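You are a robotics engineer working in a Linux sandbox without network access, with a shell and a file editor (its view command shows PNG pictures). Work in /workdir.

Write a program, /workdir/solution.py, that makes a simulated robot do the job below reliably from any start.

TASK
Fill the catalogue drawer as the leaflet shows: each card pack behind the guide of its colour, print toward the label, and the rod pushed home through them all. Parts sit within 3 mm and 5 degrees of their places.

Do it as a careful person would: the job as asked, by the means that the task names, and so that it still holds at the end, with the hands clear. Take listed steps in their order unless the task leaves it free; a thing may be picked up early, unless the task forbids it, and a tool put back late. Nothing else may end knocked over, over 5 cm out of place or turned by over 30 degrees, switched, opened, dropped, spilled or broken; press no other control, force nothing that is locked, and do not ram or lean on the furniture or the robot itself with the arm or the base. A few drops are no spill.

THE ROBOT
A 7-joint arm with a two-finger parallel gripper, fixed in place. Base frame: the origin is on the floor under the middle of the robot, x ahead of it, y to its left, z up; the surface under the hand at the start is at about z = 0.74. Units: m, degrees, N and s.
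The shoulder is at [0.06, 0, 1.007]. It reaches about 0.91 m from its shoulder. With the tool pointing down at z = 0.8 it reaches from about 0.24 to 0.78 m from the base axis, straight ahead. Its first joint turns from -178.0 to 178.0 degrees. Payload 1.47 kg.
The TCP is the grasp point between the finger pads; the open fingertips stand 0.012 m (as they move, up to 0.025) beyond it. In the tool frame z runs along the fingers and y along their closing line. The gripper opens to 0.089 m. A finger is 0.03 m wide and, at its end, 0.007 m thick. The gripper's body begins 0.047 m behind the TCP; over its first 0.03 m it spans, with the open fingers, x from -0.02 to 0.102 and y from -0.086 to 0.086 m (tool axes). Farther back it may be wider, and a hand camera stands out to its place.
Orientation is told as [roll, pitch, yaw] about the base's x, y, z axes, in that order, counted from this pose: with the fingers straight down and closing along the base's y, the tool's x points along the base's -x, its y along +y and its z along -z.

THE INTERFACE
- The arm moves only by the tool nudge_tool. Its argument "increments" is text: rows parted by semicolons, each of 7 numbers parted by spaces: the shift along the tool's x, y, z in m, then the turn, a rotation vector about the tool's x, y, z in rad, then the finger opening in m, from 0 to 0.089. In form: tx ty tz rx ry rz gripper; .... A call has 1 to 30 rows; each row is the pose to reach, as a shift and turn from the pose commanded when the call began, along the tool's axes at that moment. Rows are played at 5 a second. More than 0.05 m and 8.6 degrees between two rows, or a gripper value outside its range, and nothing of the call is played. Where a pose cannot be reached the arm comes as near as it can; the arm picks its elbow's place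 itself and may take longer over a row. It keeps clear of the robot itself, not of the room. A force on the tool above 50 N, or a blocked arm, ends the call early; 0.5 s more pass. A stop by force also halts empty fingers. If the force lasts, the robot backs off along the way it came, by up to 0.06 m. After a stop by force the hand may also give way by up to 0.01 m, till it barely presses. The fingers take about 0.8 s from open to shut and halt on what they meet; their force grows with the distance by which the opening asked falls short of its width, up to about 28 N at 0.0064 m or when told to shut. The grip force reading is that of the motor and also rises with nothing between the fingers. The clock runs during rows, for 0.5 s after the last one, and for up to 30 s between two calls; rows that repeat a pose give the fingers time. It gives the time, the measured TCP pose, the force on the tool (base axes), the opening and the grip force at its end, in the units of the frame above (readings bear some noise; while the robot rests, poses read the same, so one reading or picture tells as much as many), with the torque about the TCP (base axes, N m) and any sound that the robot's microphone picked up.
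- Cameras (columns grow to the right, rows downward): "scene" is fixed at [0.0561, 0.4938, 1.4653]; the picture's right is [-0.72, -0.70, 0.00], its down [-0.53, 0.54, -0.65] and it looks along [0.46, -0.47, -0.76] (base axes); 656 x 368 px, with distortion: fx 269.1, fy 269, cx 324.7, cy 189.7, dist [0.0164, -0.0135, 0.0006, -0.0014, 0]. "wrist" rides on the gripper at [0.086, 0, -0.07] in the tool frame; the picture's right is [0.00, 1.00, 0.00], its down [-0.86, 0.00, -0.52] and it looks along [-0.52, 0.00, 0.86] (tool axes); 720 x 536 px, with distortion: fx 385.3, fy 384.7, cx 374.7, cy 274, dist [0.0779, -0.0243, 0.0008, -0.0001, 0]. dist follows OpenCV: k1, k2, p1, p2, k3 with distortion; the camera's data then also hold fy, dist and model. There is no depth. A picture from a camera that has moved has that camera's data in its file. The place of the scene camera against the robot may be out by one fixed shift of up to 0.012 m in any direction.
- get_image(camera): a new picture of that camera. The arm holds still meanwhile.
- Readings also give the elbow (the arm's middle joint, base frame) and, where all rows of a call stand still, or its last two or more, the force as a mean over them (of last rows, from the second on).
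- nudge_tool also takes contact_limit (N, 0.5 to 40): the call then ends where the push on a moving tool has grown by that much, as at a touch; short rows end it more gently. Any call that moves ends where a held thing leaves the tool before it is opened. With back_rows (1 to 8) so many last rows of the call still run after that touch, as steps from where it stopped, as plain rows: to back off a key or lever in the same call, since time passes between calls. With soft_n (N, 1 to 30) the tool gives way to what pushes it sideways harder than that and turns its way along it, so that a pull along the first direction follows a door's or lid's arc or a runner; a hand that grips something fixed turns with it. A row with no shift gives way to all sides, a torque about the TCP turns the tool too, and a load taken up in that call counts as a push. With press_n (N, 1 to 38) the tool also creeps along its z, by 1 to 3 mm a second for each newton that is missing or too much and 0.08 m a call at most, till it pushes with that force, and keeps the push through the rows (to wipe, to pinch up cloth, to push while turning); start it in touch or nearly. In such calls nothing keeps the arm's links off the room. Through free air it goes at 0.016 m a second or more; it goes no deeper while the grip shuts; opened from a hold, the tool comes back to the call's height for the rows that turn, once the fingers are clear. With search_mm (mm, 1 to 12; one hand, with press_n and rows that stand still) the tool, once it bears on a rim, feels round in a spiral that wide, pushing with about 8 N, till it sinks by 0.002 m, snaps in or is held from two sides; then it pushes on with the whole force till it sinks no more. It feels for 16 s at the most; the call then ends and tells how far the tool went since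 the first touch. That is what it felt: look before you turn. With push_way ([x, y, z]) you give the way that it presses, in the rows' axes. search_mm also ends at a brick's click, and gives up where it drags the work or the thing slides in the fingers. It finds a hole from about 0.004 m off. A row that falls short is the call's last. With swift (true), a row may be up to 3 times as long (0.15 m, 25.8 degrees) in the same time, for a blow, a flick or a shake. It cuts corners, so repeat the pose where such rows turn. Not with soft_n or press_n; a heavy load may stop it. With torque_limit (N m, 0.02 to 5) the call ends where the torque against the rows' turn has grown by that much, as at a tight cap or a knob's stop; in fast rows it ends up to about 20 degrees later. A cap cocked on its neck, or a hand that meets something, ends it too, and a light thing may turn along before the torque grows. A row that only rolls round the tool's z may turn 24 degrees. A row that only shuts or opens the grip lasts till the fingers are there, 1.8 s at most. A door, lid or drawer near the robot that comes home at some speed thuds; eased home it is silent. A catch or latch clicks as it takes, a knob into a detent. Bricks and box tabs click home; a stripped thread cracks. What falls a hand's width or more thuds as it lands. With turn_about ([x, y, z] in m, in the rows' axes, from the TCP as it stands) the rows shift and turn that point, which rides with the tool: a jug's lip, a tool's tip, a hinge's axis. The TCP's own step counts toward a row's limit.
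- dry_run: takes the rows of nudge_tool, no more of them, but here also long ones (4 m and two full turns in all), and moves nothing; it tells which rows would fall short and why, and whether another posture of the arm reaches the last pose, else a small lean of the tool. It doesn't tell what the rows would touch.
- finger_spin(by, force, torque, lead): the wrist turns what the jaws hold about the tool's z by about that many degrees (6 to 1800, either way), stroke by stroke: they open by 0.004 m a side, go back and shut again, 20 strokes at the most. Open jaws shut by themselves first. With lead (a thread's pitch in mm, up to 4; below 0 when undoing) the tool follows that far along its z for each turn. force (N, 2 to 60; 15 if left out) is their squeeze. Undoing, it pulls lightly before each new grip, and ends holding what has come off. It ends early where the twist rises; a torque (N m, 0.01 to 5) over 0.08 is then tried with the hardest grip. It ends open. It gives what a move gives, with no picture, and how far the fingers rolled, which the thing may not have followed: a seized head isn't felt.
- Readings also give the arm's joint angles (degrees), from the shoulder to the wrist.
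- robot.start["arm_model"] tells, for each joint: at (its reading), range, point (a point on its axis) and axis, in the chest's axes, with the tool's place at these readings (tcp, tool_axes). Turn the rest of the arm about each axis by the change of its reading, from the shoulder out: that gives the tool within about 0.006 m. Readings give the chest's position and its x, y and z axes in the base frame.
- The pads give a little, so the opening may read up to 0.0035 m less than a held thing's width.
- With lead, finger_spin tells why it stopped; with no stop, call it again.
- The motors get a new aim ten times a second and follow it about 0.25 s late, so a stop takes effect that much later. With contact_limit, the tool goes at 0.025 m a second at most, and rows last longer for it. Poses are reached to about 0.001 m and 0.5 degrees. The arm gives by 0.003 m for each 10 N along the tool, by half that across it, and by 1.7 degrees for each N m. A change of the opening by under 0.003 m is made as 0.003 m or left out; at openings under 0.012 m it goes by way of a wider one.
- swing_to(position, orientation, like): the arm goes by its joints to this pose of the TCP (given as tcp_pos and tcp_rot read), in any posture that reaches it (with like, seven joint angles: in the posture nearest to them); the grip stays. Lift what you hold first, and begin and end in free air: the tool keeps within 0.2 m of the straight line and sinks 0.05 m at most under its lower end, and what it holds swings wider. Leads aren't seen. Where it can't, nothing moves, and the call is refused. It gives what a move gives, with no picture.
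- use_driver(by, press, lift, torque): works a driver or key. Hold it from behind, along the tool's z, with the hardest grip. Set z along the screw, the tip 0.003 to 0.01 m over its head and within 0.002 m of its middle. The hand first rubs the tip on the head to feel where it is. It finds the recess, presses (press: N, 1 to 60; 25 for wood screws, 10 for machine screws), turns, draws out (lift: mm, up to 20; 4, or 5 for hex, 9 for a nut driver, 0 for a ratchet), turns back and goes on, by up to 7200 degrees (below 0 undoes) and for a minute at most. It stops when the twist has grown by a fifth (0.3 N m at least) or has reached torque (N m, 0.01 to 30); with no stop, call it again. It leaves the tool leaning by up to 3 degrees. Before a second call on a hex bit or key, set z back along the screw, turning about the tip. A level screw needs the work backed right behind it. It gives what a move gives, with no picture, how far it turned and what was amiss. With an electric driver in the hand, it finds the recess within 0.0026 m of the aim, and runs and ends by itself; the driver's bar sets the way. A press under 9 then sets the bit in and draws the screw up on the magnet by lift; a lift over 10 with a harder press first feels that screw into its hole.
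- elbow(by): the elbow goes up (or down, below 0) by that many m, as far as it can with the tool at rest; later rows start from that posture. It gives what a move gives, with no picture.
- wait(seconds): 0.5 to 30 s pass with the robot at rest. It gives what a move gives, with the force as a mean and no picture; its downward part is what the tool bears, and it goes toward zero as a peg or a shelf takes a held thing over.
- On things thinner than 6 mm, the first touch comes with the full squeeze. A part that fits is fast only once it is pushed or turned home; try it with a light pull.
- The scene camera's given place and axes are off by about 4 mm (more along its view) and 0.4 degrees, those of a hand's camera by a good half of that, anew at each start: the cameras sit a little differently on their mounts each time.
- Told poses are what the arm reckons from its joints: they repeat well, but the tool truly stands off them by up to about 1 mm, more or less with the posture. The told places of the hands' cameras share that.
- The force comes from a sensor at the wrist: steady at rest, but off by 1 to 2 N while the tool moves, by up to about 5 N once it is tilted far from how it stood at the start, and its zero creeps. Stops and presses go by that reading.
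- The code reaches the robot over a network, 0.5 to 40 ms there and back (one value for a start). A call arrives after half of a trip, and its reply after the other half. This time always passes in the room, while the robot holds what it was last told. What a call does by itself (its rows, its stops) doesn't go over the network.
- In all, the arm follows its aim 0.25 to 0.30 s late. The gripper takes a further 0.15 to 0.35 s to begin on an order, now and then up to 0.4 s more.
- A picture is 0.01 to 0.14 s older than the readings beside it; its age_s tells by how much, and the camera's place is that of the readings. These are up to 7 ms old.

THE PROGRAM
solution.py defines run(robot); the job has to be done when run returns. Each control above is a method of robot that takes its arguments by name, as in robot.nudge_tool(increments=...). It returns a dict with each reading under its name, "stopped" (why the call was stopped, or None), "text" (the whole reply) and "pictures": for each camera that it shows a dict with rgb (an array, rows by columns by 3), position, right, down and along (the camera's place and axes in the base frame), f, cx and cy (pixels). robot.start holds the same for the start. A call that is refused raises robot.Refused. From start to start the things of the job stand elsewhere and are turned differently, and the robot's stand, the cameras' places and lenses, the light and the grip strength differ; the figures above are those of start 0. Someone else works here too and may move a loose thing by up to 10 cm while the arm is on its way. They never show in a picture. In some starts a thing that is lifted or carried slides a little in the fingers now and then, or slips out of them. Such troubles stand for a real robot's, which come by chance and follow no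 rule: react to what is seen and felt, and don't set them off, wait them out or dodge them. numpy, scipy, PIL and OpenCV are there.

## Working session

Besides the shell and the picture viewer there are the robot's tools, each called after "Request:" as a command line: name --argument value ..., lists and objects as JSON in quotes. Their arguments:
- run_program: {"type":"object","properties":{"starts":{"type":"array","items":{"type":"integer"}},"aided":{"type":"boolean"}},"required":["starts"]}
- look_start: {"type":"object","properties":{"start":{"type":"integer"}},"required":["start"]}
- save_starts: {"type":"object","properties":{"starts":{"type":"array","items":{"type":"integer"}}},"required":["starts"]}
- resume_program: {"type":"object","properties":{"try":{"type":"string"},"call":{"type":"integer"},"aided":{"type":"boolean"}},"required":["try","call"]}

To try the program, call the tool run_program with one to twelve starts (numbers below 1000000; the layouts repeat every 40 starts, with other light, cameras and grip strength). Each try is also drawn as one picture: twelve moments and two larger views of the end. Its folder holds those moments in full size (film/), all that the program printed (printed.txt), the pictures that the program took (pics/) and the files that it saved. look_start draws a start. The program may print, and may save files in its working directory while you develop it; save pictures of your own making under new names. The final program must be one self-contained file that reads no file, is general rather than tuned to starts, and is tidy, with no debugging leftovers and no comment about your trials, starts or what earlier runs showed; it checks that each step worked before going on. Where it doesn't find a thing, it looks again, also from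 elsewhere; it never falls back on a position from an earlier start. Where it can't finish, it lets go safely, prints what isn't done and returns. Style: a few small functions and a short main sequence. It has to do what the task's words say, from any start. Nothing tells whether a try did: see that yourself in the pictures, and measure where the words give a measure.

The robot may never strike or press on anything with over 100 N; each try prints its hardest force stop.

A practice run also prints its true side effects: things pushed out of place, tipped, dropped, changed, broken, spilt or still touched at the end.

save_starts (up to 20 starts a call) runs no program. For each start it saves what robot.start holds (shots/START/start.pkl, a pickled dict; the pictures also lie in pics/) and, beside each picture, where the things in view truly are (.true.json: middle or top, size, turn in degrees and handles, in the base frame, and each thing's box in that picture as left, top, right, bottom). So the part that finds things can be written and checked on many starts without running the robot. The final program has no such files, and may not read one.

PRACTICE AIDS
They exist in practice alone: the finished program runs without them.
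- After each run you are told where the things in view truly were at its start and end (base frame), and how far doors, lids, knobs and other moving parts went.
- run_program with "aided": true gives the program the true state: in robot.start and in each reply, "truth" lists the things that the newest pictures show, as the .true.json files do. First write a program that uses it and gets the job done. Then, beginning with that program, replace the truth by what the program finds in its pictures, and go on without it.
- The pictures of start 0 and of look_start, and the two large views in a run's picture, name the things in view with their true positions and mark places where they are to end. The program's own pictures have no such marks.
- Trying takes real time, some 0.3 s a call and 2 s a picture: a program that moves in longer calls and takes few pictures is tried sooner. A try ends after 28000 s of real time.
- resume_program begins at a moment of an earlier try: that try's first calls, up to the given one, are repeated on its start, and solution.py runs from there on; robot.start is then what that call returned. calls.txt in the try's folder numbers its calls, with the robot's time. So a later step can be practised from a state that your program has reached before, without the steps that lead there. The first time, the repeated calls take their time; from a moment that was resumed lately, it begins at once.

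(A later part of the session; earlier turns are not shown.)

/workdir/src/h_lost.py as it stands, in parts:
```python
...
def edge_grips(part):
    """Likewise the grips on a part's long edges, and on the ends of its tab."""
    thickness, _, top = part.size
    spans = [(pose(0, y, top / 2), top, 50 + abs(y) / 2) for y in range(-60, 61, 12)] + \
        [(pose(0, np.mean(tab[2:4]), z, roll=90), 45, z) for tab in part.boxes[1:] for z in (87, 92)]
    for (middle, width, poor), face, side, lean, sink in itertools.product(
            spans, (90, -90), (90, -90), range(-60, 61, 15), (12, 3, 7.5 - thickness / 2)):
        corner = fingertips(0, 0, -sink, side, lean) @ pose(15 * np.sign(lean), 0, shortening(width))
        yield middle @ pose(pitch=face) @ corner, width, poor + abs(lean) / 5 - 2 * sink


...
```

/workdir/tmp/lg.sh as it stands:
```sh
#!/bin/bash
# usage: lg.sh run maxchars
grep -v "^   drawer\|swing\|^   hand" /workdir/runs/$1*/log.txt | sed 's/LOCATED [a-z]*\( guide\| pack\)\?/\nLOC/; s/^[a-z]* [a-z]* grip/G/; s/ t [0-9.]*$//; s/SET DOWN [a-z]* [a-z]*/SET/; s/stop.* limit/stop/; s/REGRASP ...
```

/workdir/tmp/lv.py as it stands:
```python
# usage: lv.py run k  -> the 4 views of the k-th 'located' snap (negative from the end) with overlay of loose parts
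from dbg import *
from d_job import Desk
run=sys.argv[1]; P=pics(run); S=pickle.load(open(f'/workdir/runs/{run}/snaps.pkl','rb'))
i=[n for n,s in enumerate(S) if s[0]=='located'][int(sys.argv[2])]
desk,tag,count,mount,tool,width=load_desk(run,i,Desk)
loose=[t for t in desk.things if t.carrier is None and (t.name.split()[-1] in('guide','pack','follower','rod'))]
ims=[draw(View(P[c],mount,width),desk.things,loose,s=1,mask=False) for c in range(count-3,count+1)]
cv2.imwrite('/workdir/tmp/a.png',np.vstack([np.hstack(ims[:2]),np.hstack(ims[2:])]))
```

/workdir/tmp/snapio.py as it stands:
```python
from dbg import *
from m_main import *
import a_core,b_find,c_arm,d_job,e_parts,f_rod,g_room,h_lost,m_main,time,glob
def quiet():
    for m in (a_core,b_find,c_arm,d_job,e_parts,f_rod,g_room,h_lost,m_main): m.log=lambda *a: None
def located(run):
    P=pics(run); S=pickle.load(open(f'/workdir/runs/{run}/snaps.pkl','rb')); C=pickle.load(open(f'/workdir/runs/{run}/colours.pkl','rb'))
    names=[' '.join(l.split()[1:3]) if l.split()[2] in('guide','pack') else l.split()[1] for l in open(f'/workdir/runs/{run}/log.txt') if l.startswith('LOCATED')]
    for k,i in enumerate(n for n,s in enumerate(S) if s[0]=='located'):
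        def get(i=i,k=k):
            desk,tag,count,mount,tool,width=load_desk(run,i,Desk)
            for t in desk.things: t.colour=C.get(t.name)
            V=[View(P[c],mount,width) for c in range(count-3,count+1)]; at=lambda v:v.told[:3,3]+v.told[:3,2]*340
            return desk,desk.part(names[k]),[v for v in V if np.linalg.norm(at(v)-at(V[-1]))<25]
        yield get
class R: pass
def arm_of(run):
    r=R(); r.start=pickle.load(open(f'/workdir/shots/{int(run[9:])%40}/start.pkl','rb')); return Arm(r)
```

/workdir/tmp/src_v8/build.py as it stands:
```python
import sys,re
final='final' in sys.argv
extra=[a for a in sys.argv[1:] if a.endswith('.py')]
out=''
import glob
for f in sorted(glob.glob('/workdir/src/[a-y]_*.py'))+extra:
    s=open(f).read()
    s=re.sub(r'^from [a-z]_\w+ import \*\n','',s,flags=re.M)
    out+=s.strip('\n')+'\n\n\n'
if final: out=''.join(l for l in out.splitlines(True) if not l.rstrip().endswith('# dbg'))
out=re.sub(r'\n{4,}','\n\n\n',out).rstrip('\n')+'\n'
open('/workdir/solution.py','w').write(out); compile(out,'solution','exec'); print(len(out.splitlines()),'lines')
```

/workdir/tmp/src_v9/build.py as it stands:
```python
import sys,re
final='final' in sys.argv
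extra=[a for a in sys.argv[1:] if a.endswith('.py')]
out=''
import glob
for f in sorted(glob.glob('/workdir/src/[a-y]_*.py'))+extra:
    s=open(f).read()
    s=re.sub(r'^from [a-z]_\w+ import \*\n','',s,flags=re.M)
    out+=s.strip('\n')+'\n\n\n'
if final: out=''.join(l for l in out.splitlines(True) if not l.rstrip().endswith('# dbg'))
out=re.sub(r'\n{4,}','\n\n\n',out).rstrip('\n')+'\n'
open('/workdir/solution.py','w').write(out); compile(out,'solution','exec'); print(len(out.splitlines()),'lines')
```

Request:
resume_program --try "055_start270" --call 162

```text
start 270: the program ran to its end; ended at 308 s after 12 calls; force stops 0; side effects: none; picture: runs/067_start270/film.png
truly, at the start (base frame, m): catalogue drawer middle [0.594, -0.063, 0.787], turned -82.0 degrees; guide card middle [0.485, -0.424, 0.793], turned -70.0 degrees; card pack middle [0.637, 0.319, 0.783], turned -97.0 degrees; guide card middle [0.521, -0.526, 0.793], turned -70.0 degrees; card pack middle [0.395, 0.365, 0.783], turned -94.0 degrees; guide card middle [0.448, -0.322, 0.793], turned -70.0 degrees; card pack middle [0.383, 0.197, 0.783], turned -94.0 degrees; guide card middle [0.497, -0.458, 0.793], turned -70.0 degrees; card pack middle [0.631, 0.263, 0.783], turned -97.0 degrees; guide card middle [0.46, -0.356, 0.793], turned -70.0 degrees; card pack middle [0.387, 0.253, 0.783], turned -94.0 degrees; guide card middle [0.509, -0.492, 0.793], turned -70.0 degrees; card pack middle [0.644, 0.374, 0.783], turned -97.0 degrees; guide card middle [0.472, -0.39, 0.793], turned -70.0 degrees; card pack middle [0.391, 0.309, 0.783], turned -94.0 degrees; follower block middle [0.624, 0.207, 0.785], turned -97.0 degrees
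truly, at the end (base frame, m): catalogue drawer middle [0.595, -0.062, 0.787], turned -82.0 degrees; guide card middle [0.484, -0.423, 0.793], turned -70.0 degrees; card pack middle [0.636, 0.307, 0.785], turned -97.0 degrees; guide card middle [0.521, -0.525, 0.793], turned -70.0 degrees; card pack middle [0.395, 0.365, 0.783], turned -94.0 degrees; guide card middle [0.447, -0.322, 0.793], turned -70.0 degrees; card pack middle [0.383, 0.197, 0.783], turned -94.0 degrees; guide card middle [0.497, -0.457, 0.793], turned -70.0 degrees; card pack middle [0.631, 0.263, 0.783], turned -97.0 degrees; guide card middle [0.46, -0.357, 0.793], turned -70.0 degrees; card pack middle [0.387, 0.253, 0.783], turned -94.0 degrees; guide card middle [0.587, -0.004, 0.801], turned -82.0 degrees; card pack middle [0.644, 0.356, 0.777], turned -97.0 degrees; guide card middle [0.582, 0.028, 0.801], turned -82.0 degrees; card pack middle [0.581, 0.042, 0.791], turned -82.0 degrees; follower block middle [0.578, 0.064, 0.793], turned -82.0 degrees
resumed located [0.  0.1 0.2]
purple pack False
```

Request:
resume_program --try "055_start266" --call 146

```text
start 266: the program ran to its end; ended at 509 s after 59 calls; force stops 0; side effects: none; picture: runs/068_start266/film.png
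truly, at the start (base frame, m): catalogue drawer middle [0.684, -0.123, 0.787], turned -88.0 degrees; guide card middle [0.602, -0.463, 0.793], turned -125.0 degrees; card pack middle [0.651, 0.24, 0.783], turned -82.0 degrees; guide card middle [0.54, -0.551, 0.793], turned -125.0 degrees; card pack middle [0.472, 0.315, 0.783], turned -90.0 degrees; guide card middle [0.663, -0.374, 0.793], turned -125.0 degrees; card pack middle [0.474, 0.147, 0.783], turned -90.0 degrees; guide card middle [0.581, -0.492, 0.793], turned -125.0 degrees; card pack middle [0.659, 0.184, 0.783], turned -82.0 degrees; guide card middle [0.643, -0.403, 0.793], turned -125.0 degrees; card pack middle [0.473, 0.203, 0.783], turned -90.0 degrees; guide card middle [0.561, -0.522, 0.793], turned -125.0 degrees; card pack middle [0.643, 0.295, 0.783], turned -82.0 degrees; guide card middle [0.622, -0.433, 0.793], turned -125.0 degrees; card pack middle [0.473, 0.259, 0.783], turned -90.0 degrees; follower block middle [0.667, 0.129, 0.785], turned -82.0 degrees
truly, at the end (base frame, m): catalogue drawer middle [0.694, -0.093, 0.787], turned -84.0 degrees; guide card middle [0.568, -0.477, 0.793], turned -125.0 degrees; card pack middle [0.651, 0.24, 0.783], turned -82.0 degrees; guide card middle [0.507, -0.566, 0.793], turned -125.0 degrees; card pack middle [0.472, 0.315, 0.783], turned -90.0 degrees; guide card middle [0.63, -0.388, 0.793], turned -125.0 degrees; card pack middle [0.474, 0.147, 0.783], turned -90.0 degrees; guide card middle [0.548, -0.506, 0.793], turned -125.0 degrees; card pack middle [0.659, 0.184, 0.783], turned -82.0 degrees; guide card middle [0.609, -0.417, 0.793], turned -125.0 degrees; card pack middle [0.473, 0.203, 0.783], turned -90.0 degrees; guide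 card middle [0.527, -0.536, 0.793], turned -125.0 degrees; card pack middle [0.643, 0.295, 0.783], turned -82.0 degrees; guide card middle [0.688, -0.068, 0.779], turned 23.0 degrees; card pack middle [0.473, 0.259, 0.783], turned -90.0 degrees; follower block middle [0.682, 0.034, 0.793], turned -84.0 degrees
resumed located [0.3 0.2 0.2]
white guide False
```

```bash
cd /workdir && tmp/lg.sh 066 2500; tmp/lg.sh 067 2500; tmp/lg.sh 068 2500
```

```text
|LOC 0.99 0.48 [646 -39 755] [-167 90 0]|WAIT orange guide|
|LOC 0.9 0.55 [647 390 759] [-0.5 59 -97]|WAIT purple pack|
|LOC 0.88 0.62 [659 -96 800] [-160 -62 24]|NUDGE white guide [15 46 -4] [-14 -42 0] [-180 0 -68]| stop [-2.9 -8.8 -1.5] [0.2, -0.6, 1.2]| nudged [2.9 8.8 1.5] [0.2, -0.6, 1.2]
LOC 0.87 0.63 [658 -96 799] [-158 -62 20]|NUDGE white guide [18 50 -4] [-15 -42 0] [180 0 -68]| stop [-2.3 -7 -0.6] [-0.2, -0.5, 0.2]| nudged [2.3 7 0.6] [-0.2, -0.5, 0.2]
LOC 0.88 0.63 [658 -96 800] [-160 -62 22]|WAIT white guide|
```

```bash
cd /workdir/tmp && cat cv.py | head -30; python lv.py 055_start270 0 && cp a.png b.png && python lv.py 055_start266 0
```

```text
# usage: cv.py 39_233:11 ... -> one crop per case in a.png
from snapio import *
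ims=[]
for arg in sys.argv[1:]:
    r,k=arg.split(':'); run='0%s_start%s'%tuple(r.split('_')); desk,part,views=list(located(run))[int(k)]()
    v=max(views,key=lambda v:v.sees(apply(part.pose,outline(part.boxes)[0]),desk.without(part)).mean()-0.3*v.pose[2,2]); im=draw(v,desk.things,[part],s=1,mask=False)
    c=np.clip(v.project(part.middle[None])[0],(170,140),(550,396)).astype(int); im=cv2.resize(im[c[1]-140:c[1]+140,c[0]-170:c[0]+170],(300,247))
    cv2.putText(im,arg,(4,16),0,0.55,(0,255,255),2); ims.append(im)
while len(ims)%4: ims.append(ims[0]*0)
cv2.imwrite('a.png',np.vstack([np.hstack(ims[i:i+4]) for i in range(0,len(ims),4)]))
```

View /workdir/tmp/b.png

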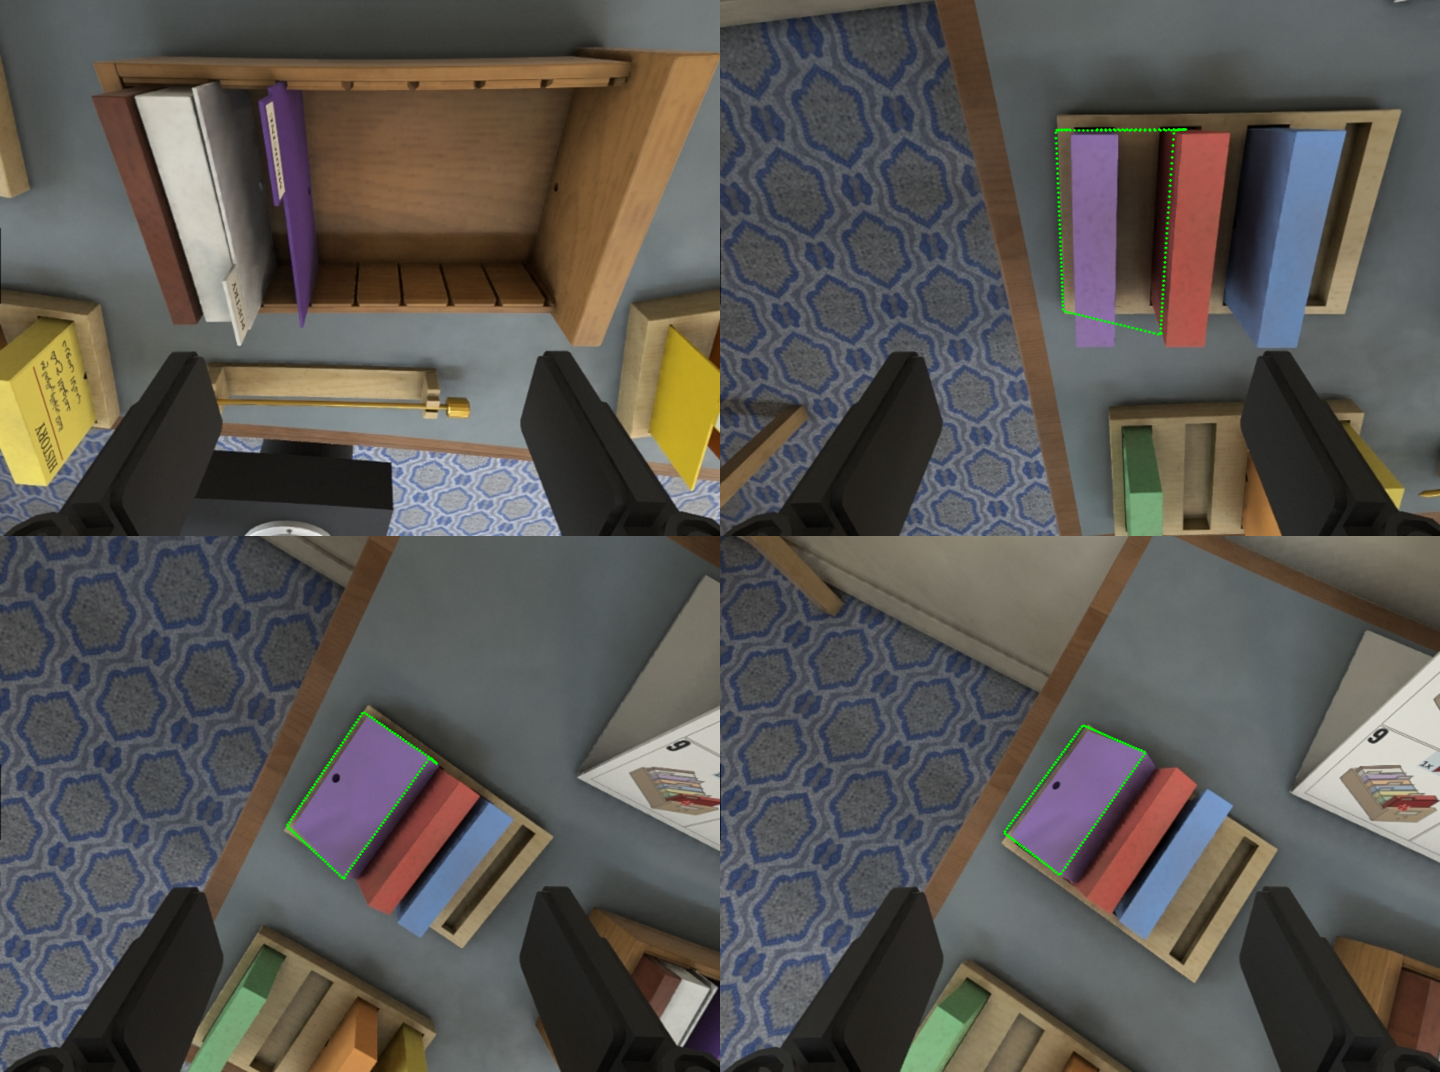

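View /workdir/tmp/a.png

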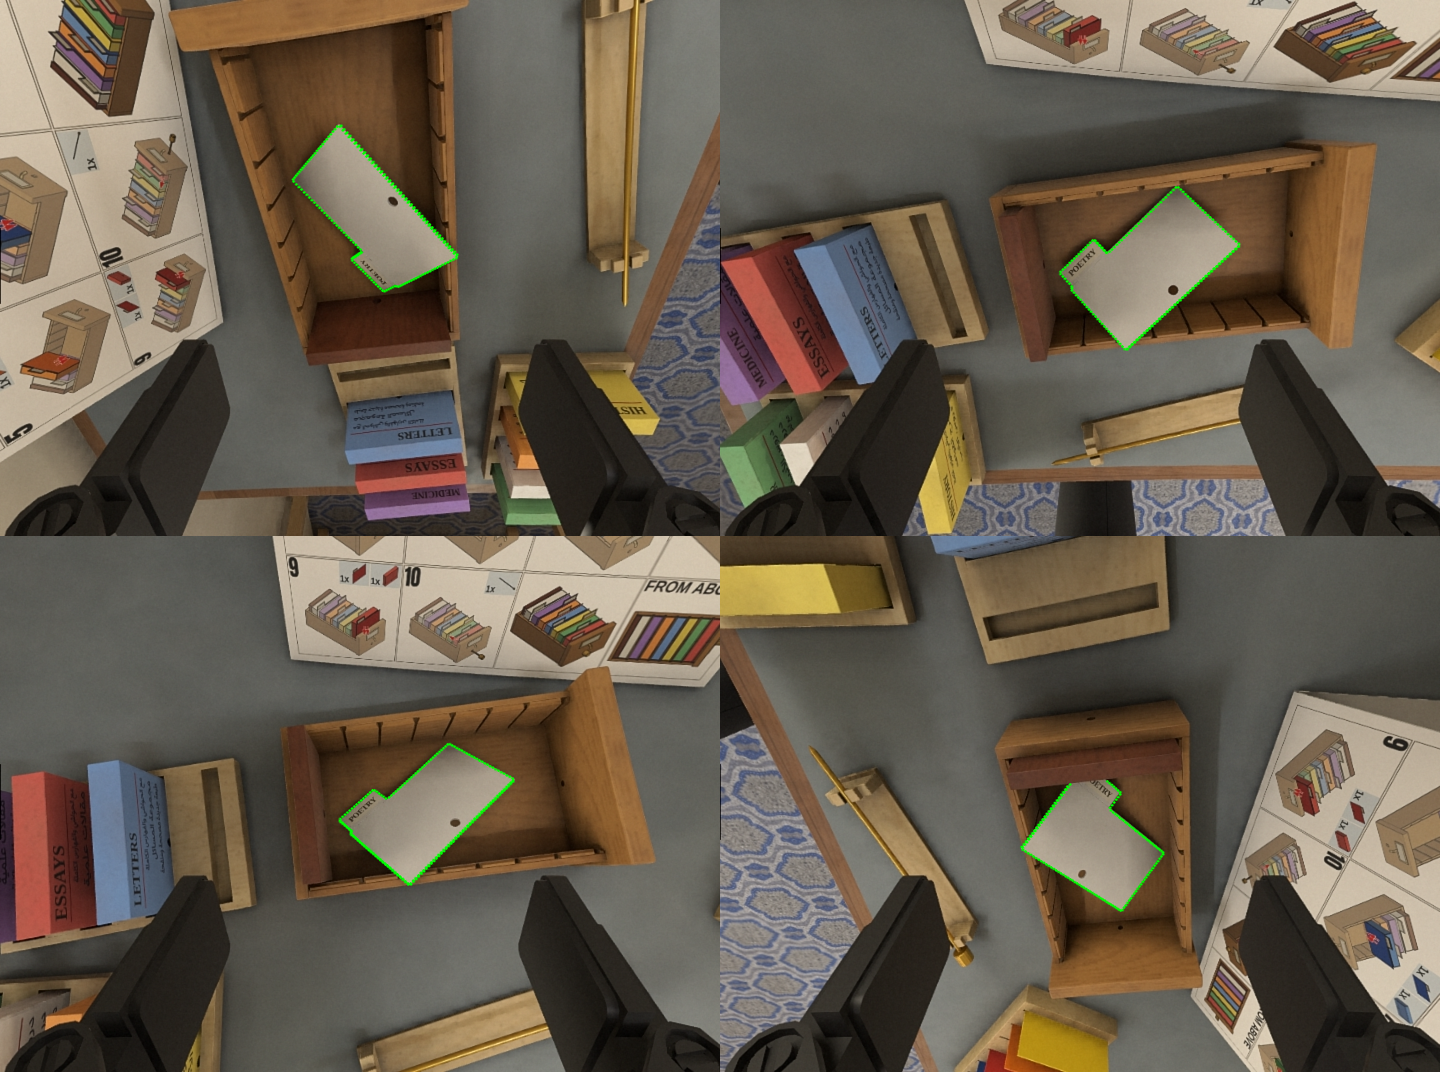

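```bash
cd /workdir && grep -n "DROPPED" runs/055_start270/log.txt | head; sed -n '/DROPPED/,$p' runs/055_start270/log.txt | grep -v "^   drawer\|swing\|^   hand\|corner\|beside\|stand 0\|gripped\|down\|placed" | cut -c1-110 | head -50
```

```text
64:DROPPED stopped in row 4:  [635.1 342.1 961.8] 250.9 chest axes: [[
DROPPED stopped in row 4:  [635.1 342.1 961.8] 250.9 chest axes: [[
FAILED a part slipped out of the fingers
LOCATED purple pack 0.91 0.53 [647.1 392.8 762.6] [ -0.7  62.3 -97.4]
WAIT purple pack
   part 0.24
LOCATED red pack 0.97 0.26 [637.2 321.6 750.6] [  0.1  21.6 -97. ]
NUDGE red pack [633.8 294.2 820.3] [ -17. -139.    0.] [180.    0.   26.8]
  stop row 11: the force on th [ -0.5  -0.2 -15.8] [-0.5, 0.0, 1.1]
  stop  [ 0.4  0.3 52.2] [-0.5, 0.0, 0.3]
   nudged [  2.7  21.4 -56.4] [-0.5, 0.0, 0.3] chest axes: [[1.0, 0.0, 0.0], [0.0, 1.0, 0.0], [0.0, 0.0, 1.0]]
LOCATED red pack 0.9 0.25 [637.1 322.2 750.8] [ -0.3  22.1 -97.3]
WAIT red pack
WAIT blue pack
   part 0.86
orange guide grip [ 0.  0. 39.] [180.   0.  90.] t 431.6
  stop row 4: the force on the [4.3 0.7 0.2] [-0.8, -0.3, -0.3]
LOCATED purple pack 1.0 0.55 [646.8 386.8 756.1] [  0.3  55.2 -96.6]
NUDGE purple pack [643.9 363.1 787.4] [41.4 17.7  0. ] [180.  -12.   30.9]
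  stop row 9: the force on the [  0.4  -1.1 -22.1] [-0.3, 0.9, 0.8]
  stop  [ 0.5  1.  15. ] [-1.7, 0.3, 2.8]
   nudged [ -0.8   0.1 -12.9] [-1.7, 0.3, 2.8] chest axes: [[1.0, 0.0, 0.0001], [0.0, 1.0, 0.0], [-0.0001, 0.0
LOCATED purple pack 0.98 0.54 [647.  386.8 756.1] [  0.   55.3 -96.8]
WAIT purple pack
   part 1.0
orange pack grip [ 0.  0. 61.] [180.   0.  90.] t 566.3
LOCATED purple pack 0.99 0.55 [647.  387.  755.8] [ -0.1  55.4 -97. ]
NUDGE purple pack [644.1 363.1 787. ] [-36.  27.   0.] [180.    0.   30.9]
  stop row 10: the force on th [ -0.5  -1.6 -19.2] [-0.7, -0.1, 0.5]
  stop  [ 0.4  0.8 15.2] [-0.8, -0.7, 0.9]
   nudged [  0.1   0.8 -16. ] [-0.8, -0.7, 0.9] chest axes: [[1.0, 0.0, 0.0], [0.0, 1.0, 0.0], [0.0, 0.0, 1.0]
LOCATED purple pack 0.99 0.55 [646.6 386.8 755.6] [ -0.3  55.5 -97.1]
WAIT purple pack
   part 0.88
blue guide grip [ 0.  0. 39.] [180.   0.  90.] t 695.2
  stop row 4: the force on the [4.5 0.7 0.1] [-0.9, -1.6, -0.2]
LOCATED purple pack 0.99 0.54 [646.7 386.6 756.2] [  0.1  55.2 -96.8]
NUDGE purple pack [643.8 362.8 787.4] [-44.7   5.4   0. ] [180.    0.   30.9]
  stop row 10: the force on th [ -0.3  -1.  -19. ] [-0.5, -0.2, 0.3]
   nudged [ 2.   1.  -2.6] [2.0, 0.7, 4.2] chest axes: [[1.0, 0.0, 0.0], [0.0, 1.0, 0.0], [0.0, 0.0, 1.0]]
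LOCATED purple pack 1.0 0.56 [642.1 386.1 755.3] [  0.1  56.  -95.8]
NUDGE purple pack [639.6 361.9 786.3] [41.1 18.4  0. ] [180. -12.  31.]
  stop row 8: the force on the [  0.3  -0.1 -23.9] [-0.7, -0.5, 0.5]
  stop  [ 0.8  0.3 15.5] [-1.6, -0.3, 2.7]
   nudged [ -1.1  -0.2 -11.6] [-1.6, -0.3, 2.7] chest axes: [[1.0, 0.0, 0.0001], [0.0, 1.0, 0.0], [-0.0001, 0.
LOCATED purple pack 1.0 0.55 [642.3 386.  756. ] [  0.3  55.9 -95.7]
WAIT purple pack
WAIT blue pack
   part 1.0
yellow guide grip [ 0.  0. 39.] [180.   0.  90.] t 886.4
  stop row 4: the force on the [4.8 0.7 0.2] [-0.7, -1.1, -0.2]
```

```bash
cd /workdir/src && sed -i 's/(12, 3, 7.5 - thickness \/ 2)):/{12, 3, 7.5 - thickness \/ 2, 4 - thickness \/ 2}):/' h_lost.py && python build.py ../tmp/x20.py && cd ../tmp && cat t67.py t74.py; ls *.pkl; cp -r ../src src_v10
```

```text
1740 lines
import os; os.environ['OMP_NUM_THREADS']='1'; os.environ['OPENBLAS_NUM_THREADS']='1'
from snapio import *
quiet(); cv2.setNumThreads(1)
from multiprocessing import Pool
loose_grips=lambda part:[*face_grips(part),*edge_grips(part)]
def load(run,k,name):
    S=pickle.load(open(f'/workdir/runs/{run}/snaps.pkl','rb')); i=[n for n,s in enumerate(S) if s[0]=='located'][k]
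    desk=load_desk(run,i,Desk)[0]; return arm_of(run),desk,desk.part(name)
def one(s):
    run,k,name,q0,pen=s; arm,desk,part=load(run,k,name); t=time.time()
    if plan_grip(arm,desk,part): return 'direct',0
    good=good_stances(arm,desk,part); p=plan_turn(arm,desk,part,good)
    if p: return ('turn' if any(np.allclose(p[2],g[0]) for g in good) else 'detour')+(' %d'%abs(angles_of(p[2])[1]))+name[-5:],round(time.time()-t)
    return 'NONE %d %d'%(len(good),sum(can_take(arm,desk,part,*g[:2]) for g in loose_grips(part))),round(time.time()-t)
if __name__=='__main__':
    S=[s for s in pickle.load(open('set.pkl','rb')) if s[3]>0.66 and not s[4]]
    if len(sys.argv)>1: S=[s for s in S if f'{s[0][9:]}:{s[1]}' in sys.argv[1:]]
    with Pool(2) as p: Rs=p.map(one,S,1)
    import collections; print(collections.Counter(r[0] for r in Rs),max(r[1] for r in Rs))
    for kind in ('detour','NONE'): print(kind,'; '.join(f'{s[0][1:3]}_{s[0][9:]}:{s[1]} {s[2][-5:]} {r[0][5:] if kind=="NONE" else ""}' for s,r in zip(S,Rs) if r[0].startswith(kind)))
    pickle.dump([s for s,r in zip(S,Rs) if r[0].startswith('NONE')],open('none.pkl','wb'))
from t67 import *
def one(s):
    run,k,name=s[:3]; arm,desk,part=load(run,k,name); t=time.time()
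    good=good_stances(arm,desk,part); G=[g for g in loose_grips(part) if can_take(arm,desk,part,*g[:2])]; p=G and plan_turn(arm,desk,part,good)
    n=[sum(g[1]==w for g in G) for w in (part.size[0],45,part.size[2])]
    r=('turn' if any(np.allclose(p[2],g[0]) for g in good) else 'detour')+' %d w%d'%(abs(angles_of(p[2])[1]),p[1]) if p else 'NONE'
    return f'{run[1:3]}_{run[9:]}:{k} {name[-5:]} g{len(good)} {n} {r}'.replace('np.int64','').replace('(','').replace(')','')
if __name__=='__main__':
    S=[s for s in pickle.load(open('hard.pkl','rb')) if s[0]!='046_start255']+[('055_start270',2,'purple pack'),('055_start270',4,'purple pack')][1:]
    if len(sys.argv)>1: S=[s for s in S if f'{s[0][9:]}:{s[1]}' in sys.argv[1:]]
    with Pool(2) as p: Rs=p.map(one,S,1)
    for k in ('turn','detour','NONE'): print('; '.join(r for r in Rs if k in r)); print()
RL.pkl
W.pkl
ba0.pkl
colours.pkl
gt.pkl
gt_keep.pkl
hard.pkl
located.pkl
mc_guide.pkl
mc_pack.pkl
none.pkl
res64.pkl
rows.pkl
set.pkl
```

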